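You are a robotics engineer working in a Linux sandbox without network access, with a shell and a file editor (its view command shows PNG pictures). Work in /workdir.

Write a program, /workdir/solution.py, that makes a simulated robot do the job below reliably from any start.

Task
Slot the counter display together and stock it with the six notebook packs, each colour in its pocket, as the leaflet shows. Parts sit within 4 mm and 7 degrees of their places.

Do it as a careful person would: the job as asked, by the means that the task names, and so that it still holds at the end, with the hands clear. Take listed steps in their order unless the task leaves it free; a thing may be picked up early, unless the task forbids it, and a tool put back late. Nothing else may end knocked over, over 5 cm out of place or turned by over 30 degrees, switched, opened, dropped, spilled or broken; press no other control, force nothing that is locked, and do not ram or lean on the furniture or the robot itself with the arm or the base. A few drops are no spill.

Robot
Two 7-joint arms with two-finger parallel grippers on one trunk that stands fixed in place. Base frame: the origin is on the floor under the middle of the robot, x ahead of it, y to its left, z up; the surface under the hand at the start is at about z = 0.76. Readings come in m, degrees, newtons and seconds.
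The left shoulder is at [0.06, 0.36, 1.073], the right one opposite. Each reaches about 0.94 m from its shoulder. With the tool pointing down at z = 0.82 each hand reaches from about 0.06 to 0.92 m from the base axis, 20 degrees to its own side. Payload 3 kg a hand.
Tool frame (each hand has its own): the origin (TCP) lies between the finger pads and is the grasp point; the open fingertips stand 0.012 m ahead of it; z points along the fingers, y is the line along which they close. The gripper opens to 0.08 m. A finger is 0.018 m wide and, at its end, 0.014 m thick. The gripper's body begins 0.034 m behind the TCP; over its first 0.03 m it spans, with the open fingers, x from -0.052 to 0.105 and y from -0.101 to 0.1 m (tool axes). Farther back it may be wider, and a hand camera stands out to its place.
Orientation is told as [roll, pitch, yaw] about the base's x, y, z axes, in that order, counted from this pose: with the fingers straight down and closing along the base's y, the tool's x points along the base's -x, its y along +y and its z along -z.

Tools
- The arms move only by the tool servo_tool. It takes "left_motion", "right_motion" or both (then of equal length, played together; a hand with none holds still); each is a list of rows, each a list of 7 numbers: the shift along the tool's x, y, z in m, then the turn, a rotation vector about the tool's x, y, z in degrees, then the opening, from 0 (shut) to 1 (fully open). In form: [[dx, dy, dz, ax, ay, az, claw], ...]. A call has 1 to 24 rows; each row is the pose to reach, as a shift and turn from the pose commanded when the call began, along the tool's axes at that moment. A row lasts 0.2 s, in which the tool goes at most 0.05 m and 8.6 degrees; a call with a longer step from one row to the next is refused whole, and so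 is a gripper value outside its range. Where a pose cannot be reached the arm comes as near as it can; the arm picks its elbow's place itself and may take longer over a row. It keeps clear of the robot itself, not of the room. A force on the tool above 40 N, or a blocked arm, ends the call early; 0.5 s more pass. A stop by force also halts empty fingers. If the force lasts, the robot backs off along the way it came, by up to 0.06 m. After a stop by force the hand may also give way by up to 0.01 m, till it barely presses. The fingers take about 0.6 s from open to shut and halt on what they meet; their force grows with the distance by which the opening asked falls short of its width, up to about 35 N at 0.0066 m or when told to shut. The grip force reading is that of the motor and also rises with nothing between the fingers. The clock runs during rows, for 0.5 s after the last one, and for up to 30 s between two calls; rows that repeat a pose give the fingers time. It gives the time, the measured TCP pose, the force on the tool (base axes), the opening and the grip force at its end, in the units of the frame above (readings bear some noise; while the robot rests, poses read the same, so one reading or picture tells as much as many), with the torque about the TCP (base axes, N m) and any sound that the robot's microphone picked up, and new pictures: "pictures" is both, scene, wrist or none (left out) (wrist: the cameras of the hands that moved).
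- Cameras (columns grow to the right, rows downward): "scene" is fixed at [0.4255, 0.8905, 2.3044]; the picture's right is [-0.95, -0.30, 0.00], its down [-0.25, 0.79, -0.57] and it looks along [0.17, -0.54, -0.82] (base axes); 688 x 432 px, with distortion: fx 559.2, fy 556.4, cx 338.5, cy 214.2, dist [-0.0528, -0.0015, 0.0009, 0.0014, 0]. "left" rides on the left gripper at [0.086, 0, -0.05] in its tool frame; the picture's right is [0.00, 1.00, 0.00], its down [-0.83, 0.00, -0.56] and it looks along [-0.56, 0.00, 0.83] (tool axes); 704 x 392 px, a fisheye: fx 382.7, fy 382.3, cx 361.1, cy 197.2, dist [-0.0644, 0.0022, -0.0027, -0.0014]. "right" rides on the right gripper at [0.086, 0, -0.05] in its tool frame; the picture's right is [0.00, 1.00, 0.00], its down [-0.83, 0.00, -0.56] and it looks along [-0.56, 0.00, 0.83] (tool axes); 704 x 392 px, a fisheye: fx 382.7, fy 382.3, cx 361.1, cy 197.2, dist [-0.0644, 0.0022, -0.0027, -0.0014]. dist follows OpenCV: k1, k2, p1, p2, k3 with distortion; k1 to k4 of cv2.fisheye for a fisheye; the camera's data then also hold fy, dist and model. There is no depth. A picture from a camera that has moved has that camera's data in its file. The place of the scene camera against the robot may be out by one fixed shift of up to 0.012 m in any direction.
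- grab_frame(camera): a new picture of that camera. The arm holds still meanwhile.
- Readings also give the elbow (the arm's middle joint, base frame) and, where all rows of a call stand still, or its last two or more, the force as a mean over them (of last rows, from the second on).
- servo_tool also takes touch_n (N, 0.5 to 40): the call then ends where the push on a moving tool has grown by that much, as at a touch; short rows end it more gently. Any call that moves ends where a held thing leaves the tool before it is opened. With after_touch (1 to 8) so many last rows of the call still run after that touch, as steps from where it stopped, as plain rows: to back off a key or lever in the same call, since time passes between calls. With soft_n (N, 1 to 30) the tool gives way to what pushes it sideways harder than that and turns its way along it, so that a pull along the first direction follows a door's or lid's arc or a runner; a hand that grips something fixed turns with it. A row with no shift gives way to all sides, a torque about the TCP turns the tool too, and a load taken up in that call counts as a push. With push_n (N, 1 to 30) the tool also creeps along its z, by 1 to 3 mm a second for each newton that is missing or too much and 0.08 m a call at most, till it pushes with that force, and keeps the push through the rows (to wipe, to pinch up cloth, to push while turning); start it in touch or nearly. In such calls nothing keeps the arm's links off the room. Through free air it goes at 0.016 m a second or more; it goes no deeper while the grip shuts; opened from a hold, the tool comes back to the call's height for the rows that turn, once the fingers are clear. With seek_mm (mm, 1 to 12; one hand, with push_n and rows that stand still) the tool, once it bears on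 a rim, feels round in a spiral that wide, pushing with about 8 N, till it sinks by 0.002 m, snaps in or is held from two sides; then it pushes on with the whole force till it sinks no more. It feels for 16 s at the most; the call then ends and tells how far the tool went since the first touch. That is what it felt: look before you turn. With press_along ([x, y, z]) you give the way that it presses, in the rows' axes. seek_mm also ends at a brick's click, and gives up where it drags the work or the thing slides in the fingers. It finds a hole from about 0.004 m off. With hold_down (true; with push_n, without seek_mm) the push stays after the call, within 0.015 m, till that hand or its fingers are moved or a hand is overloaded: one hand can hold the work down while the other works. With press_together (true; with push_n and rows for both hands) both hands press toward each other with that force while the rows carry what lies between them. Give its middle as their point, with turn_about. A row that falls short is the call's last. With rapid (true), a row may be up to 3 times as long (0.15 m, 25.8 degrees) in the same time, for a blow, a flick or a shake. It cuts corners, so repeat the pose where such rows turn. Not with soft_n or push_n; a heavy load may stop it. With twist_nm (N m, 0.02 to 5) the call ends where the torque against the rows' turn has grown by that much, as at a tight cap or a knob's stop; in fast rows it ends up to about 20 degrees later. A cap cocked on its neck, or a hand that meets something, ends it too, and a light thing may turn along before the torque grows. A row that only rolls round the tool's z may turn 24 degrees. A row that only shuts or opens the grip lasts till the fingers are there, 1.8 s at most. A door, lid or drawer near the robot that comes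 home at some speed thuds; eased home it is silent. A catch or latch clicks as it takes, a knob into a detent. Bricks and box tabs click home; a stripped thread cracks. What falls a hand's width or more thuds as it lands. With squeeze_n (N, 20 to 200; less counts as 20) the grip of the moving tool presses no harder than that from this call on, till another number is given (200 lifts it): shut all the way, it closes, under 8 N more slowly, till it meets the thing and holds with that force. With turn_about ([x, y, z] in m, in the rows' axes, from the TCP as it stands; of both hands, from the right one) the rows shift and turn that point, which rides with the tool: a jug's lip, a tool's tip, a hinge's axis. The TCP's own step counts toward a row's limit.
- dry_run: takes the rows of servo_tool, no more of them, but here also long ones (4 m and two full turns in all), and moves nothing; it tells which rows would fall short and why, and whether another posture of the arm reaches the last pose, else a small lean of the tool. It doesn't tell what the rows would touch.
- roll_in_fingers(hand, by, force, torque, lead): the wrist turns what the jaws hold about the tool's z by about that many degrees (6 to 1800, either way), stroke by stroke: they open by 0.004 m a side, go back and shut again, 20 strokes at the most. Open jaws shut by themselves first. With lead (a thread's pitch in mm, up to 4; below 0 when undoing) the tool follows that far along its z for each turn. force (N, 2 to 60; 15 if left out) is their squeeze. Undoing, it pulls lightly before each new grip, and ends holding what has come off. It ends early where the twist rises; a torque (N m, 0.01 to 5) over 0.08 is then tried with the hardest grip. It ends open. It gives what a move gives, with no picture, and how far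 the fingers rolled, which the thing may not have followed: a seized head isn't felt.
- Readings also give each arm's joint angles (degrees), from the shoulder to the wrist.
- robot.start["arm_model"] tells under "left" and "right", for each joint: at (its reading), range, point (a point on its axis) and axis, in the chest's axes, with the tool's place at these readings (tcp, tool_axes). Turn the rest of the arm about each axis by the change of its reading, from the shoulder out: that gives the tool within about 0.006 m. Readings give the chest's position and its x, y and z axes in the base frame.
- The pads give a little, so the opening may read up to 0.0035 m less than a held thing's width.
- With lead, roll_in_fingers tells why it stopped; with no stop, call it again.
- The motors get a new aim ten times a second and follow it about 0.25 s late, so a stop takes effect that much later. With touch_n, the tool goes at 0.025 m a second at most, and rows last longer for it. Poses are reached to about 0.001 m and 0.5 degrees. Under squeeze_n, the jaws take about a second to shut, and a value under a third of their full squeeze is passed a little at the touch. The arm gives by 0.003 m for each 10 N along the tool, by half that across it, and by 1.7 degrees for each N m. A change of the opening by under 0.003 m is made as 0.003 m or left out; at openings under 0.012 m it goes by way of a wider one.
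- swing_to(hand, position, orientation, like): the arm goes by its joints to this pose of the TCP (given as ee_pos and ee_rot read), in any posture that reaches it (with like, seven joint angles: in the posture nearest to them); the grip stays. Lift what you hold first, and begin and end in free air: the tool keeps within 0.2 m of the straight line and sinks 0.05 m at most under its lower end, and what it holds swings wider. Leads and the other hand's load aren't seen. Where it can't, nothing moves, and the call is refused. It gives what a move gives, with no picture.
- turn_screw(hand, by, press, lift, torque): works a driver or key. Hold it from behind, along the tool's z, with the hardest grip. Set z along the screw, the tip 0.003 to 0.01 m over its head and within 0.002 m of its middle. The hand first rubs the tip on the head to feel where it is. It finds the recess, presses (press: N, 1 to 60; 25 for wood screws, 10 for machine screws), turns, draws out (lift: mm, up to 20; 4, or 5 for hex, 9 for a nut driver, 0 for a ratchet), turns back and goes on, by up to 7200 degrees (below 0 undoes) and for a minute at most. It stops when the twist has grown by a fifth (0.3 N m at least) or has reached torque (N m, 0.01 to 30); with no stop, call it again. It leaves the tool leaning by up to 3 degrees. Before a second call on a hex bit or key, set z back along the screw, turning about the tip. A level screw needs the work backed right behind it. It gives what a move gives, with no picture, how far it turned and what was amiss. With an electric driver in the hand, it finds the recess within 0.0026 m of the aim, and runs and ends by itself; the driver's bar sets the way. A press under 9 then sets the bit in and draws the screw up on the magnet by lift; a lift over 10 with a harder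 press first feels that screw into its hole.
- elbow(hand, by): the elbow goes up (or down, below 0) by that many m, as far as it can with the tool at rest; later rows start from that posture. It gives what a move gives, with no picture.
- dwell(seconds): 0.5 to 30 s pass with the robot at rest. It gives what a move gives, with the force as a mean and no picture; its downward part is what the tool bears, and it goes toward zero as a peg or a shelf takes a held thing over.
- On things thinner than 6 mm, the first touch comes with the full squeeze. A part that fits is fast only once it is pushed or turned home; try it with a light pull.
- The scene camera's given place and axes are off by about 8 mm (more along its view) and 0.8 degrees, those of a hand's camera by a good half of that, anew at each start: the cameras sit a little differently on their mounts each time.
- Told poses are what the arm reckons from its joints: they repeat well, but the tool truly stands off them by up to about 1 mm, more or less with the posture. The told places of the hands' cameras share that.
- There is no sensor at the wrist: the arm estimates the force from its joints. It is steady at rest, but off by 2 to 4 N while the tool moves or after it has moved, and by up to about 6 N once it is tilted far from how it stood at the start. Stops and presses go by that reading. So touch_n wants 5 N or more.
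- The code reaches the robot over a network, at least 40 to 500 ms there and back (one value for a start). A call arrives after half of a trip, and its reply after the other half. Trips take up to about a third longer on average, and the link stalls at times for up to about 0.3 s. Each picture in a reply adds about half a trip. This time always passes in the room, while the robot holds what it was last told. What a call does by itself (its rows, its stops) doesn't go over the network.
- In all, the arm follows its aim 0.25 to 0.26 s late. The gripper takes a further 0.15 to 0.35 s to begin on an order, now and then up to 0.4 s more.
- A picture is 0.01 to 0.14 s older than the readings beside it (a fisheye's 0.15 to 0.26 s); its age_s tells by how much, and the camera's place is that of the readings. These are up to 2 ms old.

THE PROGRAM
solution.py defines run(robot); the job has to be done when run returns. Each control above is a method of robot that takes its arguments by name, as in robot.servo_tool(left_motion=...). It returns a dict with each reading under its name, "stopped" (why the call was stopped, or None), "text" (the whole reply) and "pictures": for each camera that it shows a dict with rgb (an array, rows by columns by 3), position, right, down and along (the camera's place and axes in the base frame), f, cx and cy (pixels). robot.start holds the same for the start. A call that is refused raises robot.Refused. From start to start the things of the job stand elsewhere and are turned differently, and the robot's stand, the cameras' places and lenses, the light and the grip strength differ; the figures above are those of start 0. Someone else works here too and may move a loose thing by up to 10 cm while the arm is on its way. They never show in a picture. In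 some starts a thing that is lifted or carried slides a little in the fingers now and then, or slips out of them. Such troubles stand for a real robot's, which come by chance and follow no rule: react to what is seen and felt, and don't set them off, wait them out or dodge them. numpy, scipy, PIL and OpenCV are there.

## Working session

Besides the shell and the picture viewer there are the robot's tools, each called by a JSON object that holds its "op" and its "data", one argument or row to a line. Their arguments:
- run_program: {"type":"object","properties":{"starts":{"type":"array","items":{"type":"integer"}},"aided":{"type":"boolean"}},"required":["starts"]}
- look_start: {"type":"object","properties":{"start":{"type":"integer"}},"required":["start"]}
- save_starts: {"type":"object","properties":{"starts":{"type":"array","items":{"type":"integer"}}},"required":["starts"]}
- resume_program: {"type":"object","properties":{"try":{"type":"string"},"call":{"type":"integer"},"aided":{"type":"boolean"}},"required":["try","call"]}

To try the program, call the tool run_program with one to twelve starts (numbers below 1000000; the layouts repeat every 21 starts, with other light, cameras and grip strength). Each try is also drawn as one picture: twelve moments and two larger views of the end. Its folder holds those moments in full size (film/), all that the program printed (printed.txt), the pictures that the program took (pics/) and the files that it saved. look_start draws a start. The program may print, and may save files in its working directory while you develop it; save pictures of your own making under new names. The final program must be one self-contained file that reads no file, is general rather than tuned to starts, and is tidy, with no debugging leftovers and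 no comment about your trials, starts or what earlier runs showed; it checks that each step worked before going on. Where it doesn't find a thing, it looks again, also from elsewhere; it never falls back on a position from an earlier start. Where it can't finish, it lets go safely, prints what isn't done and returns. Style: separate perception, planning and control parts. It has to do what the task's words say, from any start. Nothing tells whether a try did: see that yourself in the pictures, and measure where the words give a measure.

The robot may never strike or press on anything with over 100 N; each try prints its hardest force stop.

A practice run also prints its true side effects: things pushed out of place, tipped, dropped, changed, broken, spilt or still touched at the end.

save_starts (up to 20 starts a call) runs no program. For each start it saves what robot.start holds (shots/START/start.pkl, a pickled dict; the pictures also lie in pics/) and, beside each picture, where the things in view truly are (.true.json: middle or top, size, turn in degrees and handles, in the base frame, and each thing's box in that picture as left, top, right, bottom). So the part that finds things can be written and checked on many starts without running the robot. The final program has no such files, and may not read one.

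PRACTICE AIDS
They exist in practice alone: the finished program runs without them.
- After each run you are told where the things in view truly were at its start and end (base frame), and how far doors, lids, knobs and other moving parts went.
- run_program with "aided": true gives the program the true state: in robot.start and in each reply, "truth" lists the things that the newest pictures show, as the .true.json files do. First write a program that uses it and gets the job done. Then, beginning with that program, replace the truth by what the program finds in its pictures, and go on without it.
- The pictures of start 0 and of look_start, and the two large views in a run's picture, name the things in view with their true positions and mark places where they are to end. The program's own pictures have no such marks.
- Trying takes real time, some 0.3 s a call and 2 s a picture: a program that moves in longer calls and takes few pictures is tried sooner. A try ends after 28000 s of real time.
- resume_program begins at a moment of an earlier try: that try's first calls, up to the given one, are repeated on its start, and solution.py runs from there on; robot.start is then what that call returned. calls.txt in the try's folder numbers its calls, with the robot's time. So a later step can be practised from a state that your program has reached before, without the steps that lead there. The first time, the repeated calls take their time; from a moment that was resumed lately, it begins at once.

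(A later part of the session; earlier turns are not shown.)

```bash
cd /workdir && ls && wc -l src/*.py && diff -rq src src_051 && echo same && cat build.py
```

```text
build.py
dev
pics
runs
shots
solution.py
src
src_026
src_027
src_028
src_029a
src_030
src_031
src_038
src_051
src_pinch
start0
v
   456 src/a_model.py
   447 src/b_perception.py
   263 src/bb_search.py
   205 src/bc_table.py
   687 src/c_planning.py
   132 src/d_control.py
   777 src/e_job.py
  2967 total
same
#!/usr/bin/env python3
"""build.py final | build.py [key=value ...] [state=runs/.../state_xxx.pkl]"""
import sys, glob, base64, zlib, re
src = ''.join(open(f).read() for f in sorted(glob.glob('/workdir/src/[a-e]*_*.py')))
if sys.argv[1:] != ['final']:
    cfg = {}; exp = ''
    for a in sys.argv[1:]:
        k, v = a.split('=')
        if k == 'state':
            cfg['state'] = base64.b64encode(zlib.compress(open(v, 'rb').read())).decode()
            cfg['call'] = int(re.search(r'state_(\d+)', v).group(1)); cfg['skip'] = re.search(r'state_\d+_(survey|bring_plinth|calibrate|fit|lost)', v).group(1).replace('lost', 'fit'); print('resume at call', cfg['call'])
        elif k == 'exp': exp = open(v).read()
        else: cfg[k] = eval(v)
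    src += open('/workdir/dev/tail.py').read().replace('__HOOKS__', open('/workdir/dev/hooks.py').read()).replace('__CFG__', repr(cfg)) + exp
compile(src, 'solution.py', 'exec')
open('/workdir/solution.py', 'w').write(src)
print(len(src.splitlines()), 'lines')
```

```bash
cd /workdir && cat src/e_job.py
```

```text
# ======================================================================================
# JOB
# ======================================================================================

REST = {hand: tool_pose((0.38, 0.57 * SIDE[hand], 1.06)) for hand in HANDS}
SURVEYS = (
    (("left", (0.4, 0.22, 1.12), 0, 0), ("left", (0.6, 0.25, 1.12), 0, 0),
     ("right", (0.4, -0.2, 1.12), 0, 0), ("right", (0.62, -0.2, 1.13), -25, 0),
     ("right", (0.74, -0.4, 1.13), 10, -10)),
    (("left", (0.42, 0.45, 1.15), -50, 0), ("left", (0.66, 0.3, 1.15), -90, 0),
     ("left", (0.42, 0.15, 1.15), 30, 0), ("right", (0.42, -0.15, 1.15), -30, 0),
     ("right", (0.45, -0.5, 1.15), 40, 0), ("right", (0.72, -0.2, 1.15), -40, -10)),
)
ATTEMPTS = 7
OFFSETS = np.array([(0, 0, 0), (0, -1, 0), (0, 1.2, 0), (1, 0, 0), (-1, 0, 0), (0, -1.8, 0), (0, 2, 0)]) / 1000    # of the tries at a place
SEATED = 0.007                                  # a part this near to its floor is past all narrows


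class Handling:
    """Moves the hands among the things on the table: looks, takes, hands over and puts down."""

    def __init__(self, robot):
        self.arms, self.table = Arms(robot), Table()
        self.held = {}                  # hand: the grasp that it has made

    # ---- Moving and looking

    def view(self, hand):
        arms = self.arms
        return View(arms.picture(hand), hand, self.table.mounts[hand],
                    {h: arms.tool(h) for h in HANDS}, {h: arms.opening(h) for h in HANDS})

    def movers(self, hand):
        return hand_movers(self.arms.opening(hand), self.held.get(hand))

    def hand_at(self, hand):
        """The hand and its load, where they are now."""
        bodies = self.movers(hand)
        move_bodies(bodies, self.arms.aim[hand])
        return bodies

    def loaded_hand(self, hand):
        return self.hand_at(hand) if hand in self.held else []

    def go(self, hand, goal, make_way=True):
        """Takes a hand and its load along a free route; an idle hand in the way goes to rest first."""
        other = OTHER[hand]
        path, room = route(hand, self.arms.aim[hand], goal, self.movers(hand), self.table.scene() + self.loaded_hand(other))
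        if room < -0.002:
            raise Trouble(f"there is no free way for the {hand} hand")
        if make_way and other not in self.held:
            if clearance(self.movers(hand), path, self.hand_at(other), 0.08).min() < 0.065:
                self.rest(other)
        self.arms.travel(hand, path)

    def rest(self, hand, afresh=False):
        with suppress(FellShort):
            self.go(hand, REST[hand], make_way=False)
        if afresh or self.arms.wound_up(hand):
            self.arms.unwind(hand, REST[hand])

    def lower(self, hand, distance, newtons=8.0, narrows=()):
        """Goes down that far, gently at first, at last and past the narrows, which are given as depths.
        Returns how much of the way is left."""
        start = self.arms.tool(hand)[2, 3]
        self.arms.probe(hand, np.outer(cautious_steps(distance, [0.003, *narrows, distance - 0.003]), -EZ), newtons)
        return distance - (start - self.arms.tool(hand)[2, 3])

    def look_from(self, hand, tool):
        self.arms.set_opening(hand, FULL_OPENING)
        with suppress(FellShort):
            self.go(hand, tool)
        return self.view(hand)

    def lookout(self, hand, target, bearings, **options):
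        """Where an empty hand can see the target from. Its bearings count toward the other side."""
        return plan_lookout(hand, target, [-SIDE[hand] * bearing for bearing in bearings],
                            self.table.scene(), self.loaded_hand(OTHER[hand]), **options)

    def look_at(self, hand, target, bearings, **options):
        tool = self.lookout(hand, target, bearings, **options)
        if tool is None:
            raise Trouble(f"the {hand} hand finds no place to look from")
        return self.look_from(hand, tool)

    def look_round(self, target):
        """Views of the table round the target, from high up and from one side after another."""
        near = "left" if target[1] > 0 else "right"
        for hand, bearing in ((near, 130), (near, 65), (near, 0), (OTHER[near], 50), (OTHER[near], 105), (near, -55)):
            tool = self.lookout(hand, np.array([*target[:2], TABLE_Z + 0.03]), (bearing, bearing - 20, bearing + 20),
                                distances=(0.38, 0.44, 0.5), slants=((65, 0), (52, 0)))
            if tool is not None and hand not in self.held:
                if OTHER[hand] not in self.held:
                    self.rest(OTHER[hand])
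                yield self.look_from(hand, tool)

    def survey(self):
        views = []
        for hand in HANDS:
            self.arms.straight(hand, raised(self.arms.aim[hand], 1.12 - self.arms.aim[hand][2, 3]))
        for stations in SURVEYS:
            for hand in HANDS:
                self.arms.straight(OTHER[hand], raised(REST[OTHER[hand]], 0.06), 0.045)
                for _, position, yaw, pitch in (station for station in stations if station[0] == hand):
                    self.arms.straight(hand, tool_pose(position, yaw, pitch), 0.045)
                    views.append(self.view(hand))
            missing = self.table.read(views)
            if missing is None:
                return
        raise Trouble(f"the {missing} was not found")

    def locate(self, body, views, span=0.012):
        """Makes sure of the place of the body and its group from these views, or else from further ones."""
        group = self.table.group_of(body)
        if self.table.confirm(views, group, span, [body for hand in self.held for body in self.hand_at(hand)[2:]]):
            return
        if group in self.table.loose:
            self.search_for(body)
            return
        views = []
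        for view in self.look_round(group[0].middle):
            views.append(view)
            if self.table.find_again(views, group):
                return
        raise Trouble(f"the {group[0].name} is lost")

    def search_for(self, part):
        """Looks for a part that is not where it was: round that place first, then farther off."""
        self.table.lose(part)
        views = []
        for shift in ((0, 0, 0), (-0.12, 0.14, 0), (-0.12, -0.14, 0), (0.16, 0, 0)):
            target, views = part.middle + shift, views[:2]
            for count, view in enumerate(self.look_round(target), 1):
                views.append(view)
                if count == 4 and self.table.find_lost(views, part, target):
                    return
            if len(views) > 1 and self.table.find_lost(views, part, target):
                return
        raise Trouble(f"the {part.name} is lost")

    # ---- Taking and putting down

    def take(self, plan, name):
        """Grips a part. The plan gives the grasp, with its part, for things as they stand now."""
        for _ in range(6):
            grasp = plan()
            if grasp is None:
                raise Trouble(f"the {name} cannot be gripped where it is")
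            hand, part, tool = grasp.hand, grasp.part, as_gripped(grasp.part) @ grasp.grip
            views = [self.look_from(hand, within_reach(hand, backed_off(tool, STAND_OFF)))]
            stand_off = self.arms.aim[hand]
            self.locate(part, views)
            distance, angle = gap_between(tool, as_gripped(part) @ grasp.grip)
            if distance > 0.008 or angle > 5 or self.arms.aim[hand] is not stand_off:
                continue
            if part in self.table.racked and not self.table.measure_racked(views, part):
                self.search_for(part)
            elif ways_to_take(part, [grasp], self.table.scene(), least=0.0) and self.close_on(grasp, as_gripped(part)):
                return hand
        raise Trouble(f"the {name} could not be gripped")

    def close_on(self, grasp, place):
        """Goes in from the stand-off, rights the part to that pose, and grips. Fingers that take a thin
        part by its edges first feel for what it lies on."""
        arms, hand, part, tool = self.arms, grasp.hand, grasp.part, place @ grasp.grip
        lean = ((part.pose - place) @ backed_off(grasp.grip, grasp.depth - FINGER_TIP))[:3, 3]
        steps = cautious_steps(grasp.depth + WAY_IN, [WAY_IN])
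        part.snags.append(grasp.first_grip)
        arms.set_opening(hand, grasp.gape)
        arms.straight(hand, pose(lean) @ backed_off(tool, grasp.depth + WAY_IN), 0.015)
        if not arms.probe(hand, np.outer(steps, tool[:3, 2]) - np.outer(np.clip((steps - WAY_IN) / 0.009 - 0.4, 0, 1), lean)):
            part.pose = place
            arms.settle(hand, tool, np.zeros(3), 0.0006)
            if grasp.depth < PLATE and arms.probe(hand, np.outer(np.arange(1, 6) * 0.001, tool[:3, 2]), 6):
                arms.straight(hand, backed_off(arms.aim[hand], 0.0004))
            asked, squeeze = hold_for(part, grasp)
            arms.set_opening(hand, asked, squeeze)
            if max(asked + 0.002, grasp.width - 0.003) < arms.opening(hand) < grasp.width + 0.003:
                self.held[hand] = grasp
                arms.gripping.add(hand)
                part.snags.pop()
                return True
            arms.set_opening(hand, grasp.gape)
        arms.straight(hand, within_reach(hand, backed_off(tool, STAND_OFF)), 0.015)
        return False

    def lift_out(self, hand):
        """A post that leans is wedged in its stand, and so it is set upright first."""
        arms, part = self.arms, self.held[hand].part
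        part.homes.append(part.pose)
        self.table.remove(part)
        upright = stood_up(part.pose) if part.kind == "post" else part.pose
        tool = within_reach(hand, upright @ inverse(part.pose) @ arms.aim[hand])
        part.pose = upright
        lifted = within_reach(hand, pose(way_out(part, tool, self.movers(hand), self.table.scene())) @ tool)
        arms.travel(hand, leg(hand, arms.aim[hand], tool, 0.003, 1.2) + [tool] + leg(hand, tool, lifted, 0.008))

    def let_go(self, hand):
        hold = self.held.pop(hand)
        self.arms.gripping.discard(hand)
        self.arms.set_opening(hand, hold.gape)
        with suppress(FellShort):
            self.arms.straight(hand, within_reach(hand, backed_off(self.arms.aim[hand], hold.depth + 0.018)), 0.012)

    def hand_over(self, giver, goal):
        """The other hand takes the part over, with a grasp that suits the goal or leads to one that does."""
        hold, taker = self.held[giver], OTHER[giver]
        part = hold.part
        takers, scene = [grasp for grasp, _ in goal.ways(all_grasps(part.kind))], self.table.scene()
        meeting = next(itertools.chain(meetings(hold, takers, scene), relays(hold, takers, scene)), None)
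        if meeting is None:
            raise Trouble(f"the {part.name} cannot be handed over")
        grasp, place = meeting
        self.rest(taker)
        self.go(giver, place @ hold.grip)
        for _ in range(3):
            part.pose = self.arms.tool(giver) @ inverse(hold.flat_grip)
            views = [self.look_from(taker, backed_off(part.pose @ grasp.grip, STAND_OFF)), self.view(giver)]
            before = part.pose
            if not self.table.measure_offered(views, part, self.arms.tool(giver)):
                raise Trouble(f"the {part.name} is not to be seen in the fingers")
            hold.grip = inverse(part.pose) @ self.arms.tool(giver)
            if gap_between(before @ grasp.grip, part.pose @ grasp.grip)[0] < 0.008 and self.close_on(grasp, part.pose):
                self.let_go(giver)
                self.rest(giver)
                return
        raise Trouble(f"the {part.name} could not be handed over")

    def pick(self, part, goal):
        """Gets the part into a hand in a way that suits the goal. Returns that hand and the part's pose there."""
        table = self.table
        for _ in range(5):
            if not self.held:
                if [part] in table.loose:
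                    self.make_grippable(part, goal)
                self.lift_out(self.take(lambda: plan_pick(part, table.scene(), goal), part.name))
            (hand, hold), = self.held.items()
            for _, place in goal.ways([hold], least=0.0):
                return hand, place
            stops = (place for stop in plan_stops(part, goal, table.scene()) for _, place in stop.ways([hold], least=0.0))
            place = next(stops, None)
            if place is None:
                self.hand_over(hand, goal)
            else:
                self.put_down(hand, place)
        raise Trouble(f"the {part.name} is held the wrong way")

    def put_down(self, hand, place):
        hold = self.held[hand]
        self.go(hand, raised(place @ hold.grip, 0.035))
        self.lower(hand, 0.037)
        hold.part.pose = max((place @ turn for turn in turns_of(hold.part)), key=lambda turned: turned[2, 2].round(2))
        self.table.loose.append([hold.part])
        self.let_go(hand)

    def put_aside(self, hand):
        """Puts what the hand holds on a free spot of the table, the way up that it is held."""
        hold = self.held[hand]
        held = self.arms.aim[hand] @ inverse(hold.grip)
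        place = plan_aside(hold, held, self.table.scene())
        if place is None:
            raise Trouble(f"there is no room to put the {hold.part.name} down")
        self.put_down(hand, place)

    def free_hands(self):
        """After a step that went wrong: notes what has left the fingers, and takes empty hands into free air."""
        arms, table = self.arms, self.table
        for hand, hold in list(self.held.items()):
            if hold.part in table.scene():
                self.let_go(hand)
            elif not arms.holds(hand):
                del self.held[hand]
                arms.gripping.discard(hand)
                if not self.held:
                    hold.part.pose = arms.tool(hand) @ inverse(hold.grip)
                    table.lose(hold.part)
        for hand in HANDS:
            if hand not in self.held:
                with suppress(FellShort):
                    for tool in (backed_off(arms.aim[hand], 0.04), raised(backed_off(arms.aim[hand], 0.04), 0.03)):
                        if tool[2, 3] < REST[hand][2, 3] + 0.1:
                            arms.straight(hand, within_reach(hand, tool), 0.015)

    # ---- Sliding things over the table

    def overlook(self, body):
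        """A view of the whole of a thing on the table, from the nearer hand."""
        return self.look_at("left" if body.middle[1] > 0 else "right", body.middle, (25, 50, 0, 75),
                            distances=(0.3, 0.35, 0.4, 0.46), slants=((62, 0), (50, 0)))

    def hover(self, tools):
        """Brings shut hands over these poses. Two hands need their plain postures to come close together."""
        for hand in HANDS:
            if hand not in tools or len(tools) > 1:
                self.rest(hand, afresh=hand in tools)
        for hand, tool in tools.items():
            self.arms.set_opening(hand, 0)
< truncated lines 300-486 >
...part
        group = table.group_of(part)
        if group in table.loose:
            if plan_pick(part, table.scene(), self.goal_for(part, step)) is None:
                self.clear_away([Body("reach", pose(part.middle), Shape().block(0.2, 0.2, 0.1, -0.1))])
            return
        for wanted in group[1:] if part.kind == "post" else [part]:
            if self.grasp_for(wanted, step) is None:
                grasp = self.grasp_for(wanted, step, [*table.display, *table.racked])
                if grasp is None:
                    self.pull_rack(group)
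                else:
                    self.clear_away(hand_bodies(wanted.pose @ grasp.grip, FULL_OPENING))

    def height_over(self, hand, place):
        """How high the held part is over that place on the plinth."""
        return (self.arms.tool(hand) - self.table.display[0].pose @ place @ self.held[hand].grip)[2, 3]

    def carry_over(self, hand, place, lift):
        return self.table.display[0].pose @ raised(place, lift) @ self.held[hand].grip

    def measure_hold(self, hand, watcher):
        """Measures how the part sits in the fingers and where the display stands, from the holding
        hand's view and the other's."""
        hold, views, tool = self.held[hand], [self.view(hand), watcher], self.arms.tool(hand)
        hold.part.pose = tool @ inverse(hold.flat_grip)
        self.locate(self.table.display[0], views, 0.004)
        if not self.table.measure_held(views, hold.part, tool):
            raise Trouble(f"the {hold.part.name} is not to be seen in the fingers")
        hold.grip = inverse(hold.part.pose) @ tool

    def align(self, hand, place, lift):
        """Brings the held part that high over its place, till the pictures show it there."""
        part = self.held[hand].part
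        foot = part.shape.ends
        for _ in range(3):
            self.measure_hold(hand, self.view(OTHER[hand]))
            goal = self.table.display[0].pose @ raised(place, lift)
            miss = np.abs(apply(goal, foot) - apply(part.pose, foot))[:, :2].max()
            self.arms.settle(hand, goal @ self.held[hand].grip, apply(inverse(self.held[hand].grip), foot[1]))
            if miss < 0.0012:
                return

    def insert(self, hand, place):
        """Brings the held part into its place, as far down as the fingers have room. Returns how
        far it has yet to slide."""
        table, hold = self.table, self.held[hand]
        part, plinth = hold.part, table.display[0]
        entering = entering_pose(part.kind, place, hand)
        low = lift_for([Body(part.kind, np.eye(4))], plinth.pose @ entering, table.display, 0.004)
        low += 0.003 * (part.kind == "post")
        high = low + 0.04
        self.go(hand, self.carry_over(hand, entering, high))
        bearings = {"panel": (70, 55, 85), "post": (100, 115, 85)}.get(part.kind, (45, 30, 60))
        watcher = self.look_at(OTHER[hand], apply(plinth.pose @ entering, (0, 0, low + 0.02)), bearings)
        for attempt in range(1 if part.kind == "header" else 4):
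            offset = OFFSETS[part.misses % len(OFFSETS)]
            self.measure_hold(hand, self.view(OTHER[hand]) if attempt else watcher)
            self.arms.straight(hand, self.carry_over(hand, entering, max(low, self.height_over(hand, entering))))
            descent = leg(hand, self.arms.aim[hand], self.carry_over(hand, entering, low), 0.0033)
            if self.arms.follow({hand: descent}, touch_n=8):
                if part.kind == "post":
                    self.note_length(hand, entering)
            else:
                self.align(hand, pose(offset) @ entering, low)
                drop = max(lift_for(hand_movers(opening), self.carry_over(hand, place, 0), table.display, 0.0015)
                           for opening in (hold.width, hold.gape))
                if drop > POCKETED.get(part.kind, 0.0) + GUIDED.get(part.kind, 0.004):
                    raise Trouble(f"the {part.name} has slid in the fingers")
                if part.kind == "panel":
                    self.slot_in(hand, entering, place)
                elif part.kind == "post":
                    self.plug_in(hand, entering, place)
                elif part.kind in POCKETED:
                    self.slide_in(hand, place, drop, offset)
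                elif part.kind in BOARD_HEIGHT:
                    self.work_in(hand, place, drop)
                else:
                    self.lower(hand, self.height_over(hand, place) + 0.0035)
                if self.has_gone_in(hand, place, drop):
                    return drop
            part.misses += 1
            self.arms.straight(hand, raised(self.arms.aim[hand], high - self.height_over(hand, entering)), 0.01)
        raise Trouble(f"the {part.name} does not go in")

    def has_gone_in(self, hand, place, drop):
        """A plate that catches at one end turns in the fingers, and so it is looked at once more."""
        part = self.held[hand].part
        most = POST_SLOT / 2 if part.kind == "header" else max(drop + 0.003, SEATED)
        if not part.thin or self.height_over(hand, place) >= most:
            return self.height_over(hand, place) < most
        self.measure_hold(hand, self.view(OTHER[hand]))
        heights = (apply(part.pose, part.shape.ends) - apply(self.table.display[0].pose @ place, part.shape.ends))[:, 2]
        return heights.max() < most + 0.002

    def work_in(self, hand, place, drop):
        """Lowers the held part into its place. Where it catches, it is wiggled under a light push."""
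        part = self.held[hand].part
        for _ in range(4):
            height = self.height_over(hand, place)
            self.lower(hand, height - (drop or -0.0035), 8, [height - NOTCH_ENTRY] * (part.kind in BOARD_HEIGHT))
            height = self.height_over(hand, place)
            if height < max(drop + 0.003, SEATED):
                return
            self.arms.wiggle(hand, raised(self.table.display[0].pose @ place, height), 0.002)
            if not max(drop + 0.003, SEATED) < self.height_over(hand, place) < height - 0.002:
                return

    def slide_in(self, hand, place, drop, offset):
        """A pocket's back wall is higher than its front: the part keeps off that wall till it is
        past its top, and then goes down close along it."""
        arms = self.arms
        if self.lower(hand, min(0.011, self.height_over(hand, place) - drop)) < 0.002:
            shift = self.table.display[0].pose[:3, :3] @ (0.002 * EY - offset)
            arms.follow({hand: [pose(shift) @ arms.aim[hand]] * 2})
            if self.height_over(hand, place) > drop + 0.001:
                self.work_in(hand, place, drop)

    def slot_in(self, hand, entering, place):
        """A panel's back corner finds the slot first; then its foot follows and is levelled."""
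        arms, across = self.arms, self.table.display[0].pose[:3, 0]
        grip, deep = self.held[hand].grip, SLOT_DEPTH - 0.012
        for width in (0, 0.003, 0.0045):
            if self.height_over(hand, entering) > deep + 0.003:
                if width:
                    sweep = [across * width * share - 0.001 * EZ for share in np.sin(np.linspace(0, 2 * np.pi, 21))]
                    arms.follow({hand: [pose(shift) @ arms.aim[hand] for shift in sweep]})
                self.lower(hand, self.height_over(hand, entering) - deep, 6)
        if self.height_over(hand, entering) <= deep + 0.003:
            level = arms.aim[hand] @ inverse(entering @ grip) @ place @ grip
            arms.follow({hand: leg(hand, arms.aim[hand], level, 0.002, 0.8)})
            self.lower(hand, self.height_over(hand, place) + 0.0035)

    def note_length(self, hand, entering):
        """A leaning post that touches the rim of its hole shows how far it reaches out of the
        fingers. Returns by how much that was misjudged."""
        hold, error = self.held[hand], self.height_over(hand, entering) - (SLOT_DEPTH - 0.0015)
        hold.grip = raised(hold.grip, error)
        return abs(error)

    def plug_in(self, hand, entering, place):
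        """A post's lowest corner dips into the hole and is led into that corner of it; then the
        post is set upright and goes down."""
        arms, way = self.arms, self.table.display[0].pose[:3, :3] @ post_corner(hand)
        if self.lower(hand, self.height_over(hand, entering) - 0.012, 6) > 0.001:
            if self.note_length(hand, entering) > 0.006:
                return
            slope = np.tan(np.radians(POST_LEAN))
            shifts = np.outer(np.linspace(0, POST_INSET + 0.0035, 8), way - slope * EZ) + 0.0003 * EZ
            arms.follow({hand: [pose(shift) @ arms.aim[hand] for shift in shifts]})
            if self.lower(hand, self.height_over(hand, entering) - 0.0125, 6) > 0.0015:
                return
        upright = self.carry_over(hand, place, self.height_over(hand, entering))
        arms.follow({hand: leg(hand, arms.aim[hand], upright, 0.005, 1.2)})
        self.lower(hand, self.height_over(hand, place) + 0.0035)

    def release(self, hand, place, drop):
        """Lets the part go in its place. Where it has a way to slide yet, the fingers guide it."""
        hold = self.held[hand]
        hold.part.pose = self.table.display[0].pose @ place
        self.table.display.append(hold.part)
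        if drop:
            self.arms.set_opening(hand, hold.width + 0.003)
        self.let_go(hand)
        self.arms.set_opening(hand, FULL_OPENING)

    def check(self, step, views):
        """Measures where the step's part has come to stand on the display."""
        self.locate(self.table.display[0], views, 0.004)
        if not (self.table.measure_fitted(views, step.part) and self.table.sits(step.part, step.place)):
            self.table.lose(step.part)
            raise Trouble(f"the {step.name} does not sit in its place")

    def true_up(self, step):
        """Looks at a post from its side and from the front. If it leans, sets it upright between the fingers."""
        arms, table, post = self.arms, self.table, step.part
        hands = [hand for hand in HANDS if hand not in self.held]
        hand = max(hands, key=lambda hand: -SIDE[hand] * step.place[0, 3])
        for attempt in range(3):
            views = [self.look_at(hand, post.middle + 0.07 * EZ, (bearing, bearing - 15, bearing + 15)) for bearing in (100, 15)]
            self.check(step, views)
            if post.fallen:
                post.pose = right_way_round(views, post, table.scene(), post.pose)
                if not table.sits(post, step.place):
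                    table.remove(post)
                    table.loose.append([post])
                    raise Trouble("a post is in the wrong way round")
            place = table.display[0].pose @ step.place
            grasp = plan_true_up(post, place, table.scene(without=[post]), hands) if leans(post) else None
            if grasp is None or attempt == 2:
                break
            hand, tool = grasp.hand, place @ grasp.grip
            self.go(hand, backed_off(tool, STAND_OFF))
            arms.set_opening(hand, grasp.gape)
            if not arms.probe(hand, np.outer(cautious_steps(STAND_OFF, [STAND_OFF]), tool[:3, 2])):
                for opening in (POST_SIDE + 0.008, POST_SIDE + 0.002, grasp.gape):
                    arms.set_opening(hand, opening)
                post.pose = turned_like(post, place)
            arms.straight(hand, backed_off(tool, STAND_OFF), 0.012)
        if leans(post):
            raise Trouble("a post leans")
        post.pose = turned_like(post, place)

    def fit(self, step):
        if [step] != self.steps_left()[:1]:
            return
        if step.part is None:
            step.part = self.choose(step)
        for hand in HANDS:
            if hand in self.held and self.held[hand].part is not step.part:
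                self.put_aside(hand)
            if hand not in self.held and self.arms.wound_up(hand):
                self.rest(hand)
        if step.name == "header":
            for hand in self.held:
                self.rest(hand)
            for post in (step for step in self.steps if step.name == "post"):
                self.true_up(post)
        if not self.held:
            self.make_handy(step)
        hand, place = self.pick(step.part, self.goal_for(step.part, step))
        place = inverse(self.table.display[0].pose) @ place
        self.release(hand, place, self.insert(hand, place))
        self.check(step, [self.view(hand), self.view(OTHER[hand])])

    # ---- The whole job

    def steps_left(self):
        return [step for step in self.steps if step.part not in self.table.display]

    def recover(self, afresh):
        """Brings hands and beliefs back in order after a step that went wrong; afresh, also the postures."""
        table = self.table
        self.free_hands()
        for hand in HANDS:
            if afresh:
                self.rest(hand, afresh)
        for hand, hold in list(self.held.items()):
            if hold.part not in [step.part for step in self.steps]:
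                self.put_aside(hand)
        for part in list(table.lost):
            steps = [step for step in self.steps_left() if step.name == part.name]
            part.homes += [table.display[0].pose @ step.place for step in steps]
            self.search_for(part)
            for step in steps:
                if table.sits(part, step.place):
                    for other in steps:
                        other.part = part if other is step else None
                    table.remove(part)
                    table.display.append(part)

    def persist(self, action, *arguments):
        """Does one thing, with fresh attempts where it goes wrong."""
        fell_short = False
        for attempt in range(ATTEMPTS):
            try:
                if attempt:
                    self.recover(fell_short)
                return action(*arguments)
            except Trouble as trouble:
                if attempt == ATTEMPTS - 1:
                    raise
                print(f"Trying again: {trouble}.")
                fell_short = isinstance(trouble, FellShort)

    def work(self):
        for action in (self.survey, self.bring_plinth, self.calibrate):
            self.persist(action)
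        while self.steps_left():
            self.persist(self.fit, self.steps_left()[0])
            self.persist(self.return_racks)

    def finish(self):
        """Puts down what is still held, and takes the hands clear."""
        with suppress(Trouble):
            self.free_hands()
        for hand in HANDS:
            with suppress(Trouble):
                if hand in self.held:
                    self.put_aside(hand)
                self.rest(hand)


def run(robot):
    job = Job(robot)
    try:
        job.work()
        print("The display is built and stocked.")
    except Trouble as trouble:
        print(f"Giving up: {trouble}. Not in place: {', '.join(step.name for step in job.steps_left())}.")
    finally:
        job.finish()
```

```bash
cd /workdir && sed -n 296,490p src/e_job.py
```

```text
            if hand not in tools or len(tools) > 1:
                self.rest(hand, afresh=hand in tools)
        for hand, tool in tools.items():
            self.arms.set_opening(hand, 0)
            self.go(hand, raised(tool, 0.05), make_way=False)

    def rise_and_see(self, hands, body, place):
        """Lifts the hands off a thing that they were to slide to that place, and sees how far it came."""
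        aim, group, start = self.arms.aim, self.table.group_of(body), body.pose
        self.arms.follow({hand: [raised(aim[hand], lift) for lift in (0.01, 0.04, 0.07)] for hand in hands})
        aim.update({hand: self.arms.tool(hand) for hand in hands})
        place_bodies(group, place)
        views = [self.overlook(body)]
        self.table.track(views, group, start)
        self.locate(body, views)

    def drag(self, body, hand, tools, newtons):
        """Draws a thing over the table with shut fingertips on its top."""
        arms = self.arms
        self.hover({hand: tools[0]})
        arms.straight(hand, raised(tools[0], 0.008))
        touched = self.lower(hand, 0.016, 6) > 0.001
        start = arms.tool(hand)
        if touched:
            arms.draw(hand, [tool[:3, 3] - tools[0][:3, 3] for tool in tools], newtons)
        shift = pose((arms.tool(hand) - start)[:3, 3] * (1, 1, 0))
        self.rise_and_see([hand], body, come_to_rest(body.shape, shift @ body.pose))

    def nudge(self, part, handy):
        """Draws a part to a place where it is handy. Tells whether there was a way to."""
        plan = plan_nudge(part, self.table.scene(), handy)
        if plan is not None:
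            self.drag(part, *plan, 16 if part.kind == "pack" else 6)
        return plan is not None

    def make_grippable(self, part, goal):
        """Draws a loose part to where it can be gripped."""
        for _ in range(3):
            if plan_pick(part, self.table.scene(), goal) or not self.nudge(part, functools.partial(plan_pick, goal=goal)):
                return


class Job(Handling):
    """The leaflet's steps, and what has to be made ready for them."""

    def __init__(self, robot):
        super().__init__(robot)
        self.steps = leaflet()
        self.site, self.homes = None, {}

    # ---- Making room

    def frame_at_site(self):
        return [Body("plinth", self.site), *self.table.display[1:],
                *(Body(step.name, self.site @ step.place) for step in self.steps_left()
                  if step.name == "panel" or step.name in BOARD_HEIGHT)]

    def clear_away(self, zone):
        """Sets aside the risers that stand in the zone, or where they could not be gripped later."""
        table, frame, left = self.table, self.frame_at_site(), []

        def fine(riser, others):
            place = next(step.place for step in self.steps if step.name == riser.kind)
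            pocket = Goal(riser, self.site @ place, frame, POCKETED[riser.kind])
            return room_for(riser, riser.pose, zone)[0] >= 0.02 and plan_grasp(riser, others + frame, pocket) is not None

        def goals_for(riser):
            others = table.scene(without=[riser])
            low, high = sorted(rack[0].pose[1, 3] for rack in table.racks[:2])
            spots = table_spots(riser.middle, (low - 0.115, high + 0.25))
            rooms = room_for(riser, spots, [*others, *frame, *zone])
            for margin, (spot, room) in itertools.product((0.05, 0.025), zip(spots, rooms)):
                if room >= margin and fine(Body(riser.kind, spot), others):
                    yield Goal(riser, spot, others)

        for _ in range(12):
            risers = [part for part, in table.loose if "riser" in part.kind and part not in left
                      and not fine(part, table.scene(without=[part, *table.display]))]
            if not risers:
                return
            free = [riser for riser in risers if plan_grasp(riser, table.scene())]
            riser = max(free or risers, key=lambda body: body.middle[2])
            if not free and riser.pose[2, 2] > 0.99 and self.nudge(riser, functools.partial(plan_grasp, least=0.008)):
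                continue
            goals = itertools.tee(itertools.islice(goals_for(riser), 40))
            goal = next(itertools.chain((goal for goal in goals[0] if plan_grasp(riser, table.scene(), goal)), goals[1]), None)
            if goal is not None:
                self.put_down(*self.pick(riser, goal))
            elif room_for(riser, riser.pose, zone)[0] >= 0.005:
                left.append(riser)
            else:
                raise Trouble(f"there is no room for the {riser.name}")
        raise Trouble("the risers could not be set aside")

    def bring_plinth(self):
        """Turns the plinth to face the robot, and slides it to where both hands reach all of it."""
        table, plinth = self.table, self.table.display[0]
        self.site = plan_site(plinth, table.racked)
        for attempt in range(14):
            slack = 1 + attempt // 9
            facing = abs(turn_to(plinth.pose, self.site)) < slack * SITE_TURN
            goal = self.site if facing else pose(-TURNING_ROOM * EX) @ self.site
            distance = gap_between(plinth.pose, goal)[0]
            if facing and distance < slack * SITE_SHIFT:
                self.site = plinth.pose
                return
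            self.clear_away(swept_by(plinth, goal))
            if attempt == 0:
                self.locate(plinth, [self.overlook(plinth)])
            if distance > (0.1 if facing else 0.035) or not self.carry_plinth(goal):
                self.drag_plinth(goal)
        raise Trouble("the plinth could not be brought within reach")

    def drag_plinth(self, goal):
        display = self.table.display
        plan = plan_drag(display[0], goal, self.table.scene(without=display))
        if plan is None:
            raise Trouble("no hand gets at the plinth")
        self.drag(display[0], *plan, 16)

    def carry_plinth(self, goal):
        """Takes the plinth some way between both hands, with risers set aside for them. Tells whether there was a way."""
        arms, table, plinth = self.arms, self.table, self.table.display[0]
        plan = plan_carry(plinth, goal, table.racked)
        if plan is None:
            return False
        paths, place = plan
        if any(len(free_run(hand, path, table.scene(without=[plinth]))) < len(path) for hand, path in paths.items()):
            hands = [body for path in paths.values() for tool in path for body in hand_bodies(tool, 0)]
            self.clear_away(swept_by(plinth, goal) + hands)
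        self.hover({hand: path[0] for hand, path in paths.items()})
        down = {hand: [raised(path[0], lift) for lift in np.linspace(0.045, 0, 10)] for hand, path in paths.items()}
        if not arms.follow(down, touch_n=10):
            arms.follow(paths)
        self.rise_and_see(HANDS, plinth, place)
        return True

    def calibrate(self):
        plinth, views = self.table.display[0], []
        for hand in HANDS:
            for bearing, distance in ((0, 0.24), (85, 0.3), (160, 0.24), (60, 0.2)):
                views.append(self.look_at(hand, plinth.middle, (bearing, bearing - 20, bearing + 20),
                                          distances=distance + np.array([0, 0.04, 0.08, 0.14]), slants=((60, 0),)))
        self.locate(plinth, views)
        if self.table.calibrate(views, [self.table.display]) < 0.75:
            raise Trouble("the cameras do not agree on the plinth")
        self.table.slack = 0.0005

    def fixtures(self, rack):
        """The things round a rack that cannot be set aside."""
        return [body for group in (self.table.display, *self.table.racks) if group is not rack for body in group]

    def slide_rack(self, rack, place):
        """Slides a rack over the table by one of the parts in it."""
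        self.clear_away([Body(rack[0].kind, place)])
        hand = self.take(lambda: plan_handle(rack, place, self.table.scene(without=rack)), rack[0].name)
        motion = place @ inverse(rack[0].pose)
        self.arms.follow({hand: leg(hand, self.arms.aim[hand], motion @ self.arms.aim[hand], 0.005, 2)})
        self.let_go(hand)
        self.rise_and_see([hand], rack[0], place)

    def pull_rack(self, rack):
        place = plan_pull(rack, self.homes.setdefault(rack[0], rack[0].pose), self.fixtures(rack))
        if place is not None:
            self.slide_rack(rack, place)

    def return_racks(self):
        """A rack goes back as soon as its far parts are out."""
        for rack in self.table.racks[:2]:
            home = self.homes.get(rack[0], rack[0].pose)
            if rack[1:] and gap_between(rack[0].pose, home)[0] > 0.03 and all_handy(rack, home, self.fixtures(rack)):
                self.slide_rack(rack, home)

    # ---- Fitting a part

    def goal_for(self, part, step):
        table = self.table
        return Goal(part, table.display[0].pose @ step.place, table.scene(), POCKETED.get(part.kind, 0.0))

    def grasp_for(self, part, step, scene=None):
        return plan_grasp(part, scene or self.table.scene(), self.goal_for(part, step))

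    def choose(self, step):
        """The handiest part for the step; of the panels, the foremost."""
        parts = [part for part in self.table.scene(without=self.table.display) if part.name == step.name]
        return min(parts, key=lambda part: (part.kind != "panel" and cost_of(self.grasp_for(part, step)), part.middle[0]))

    def make_handy(self, step):
        """Makes room round a part that has no plain grasp, or draws its rack nearer. The near post
        is the handle of the stand, and so it waits till the far one is in reach."""
        table, part = self.table, step.part
        group = table.group_of(part)
        if group in table.loose:
            if plan_pick(part, table.scene(), self.goal_for(part, step)) is None:
                self.clear_away([Body("reach", pose(part.middle), Shape().block(0.2, 0.2, 0.1, -0.1))])
```

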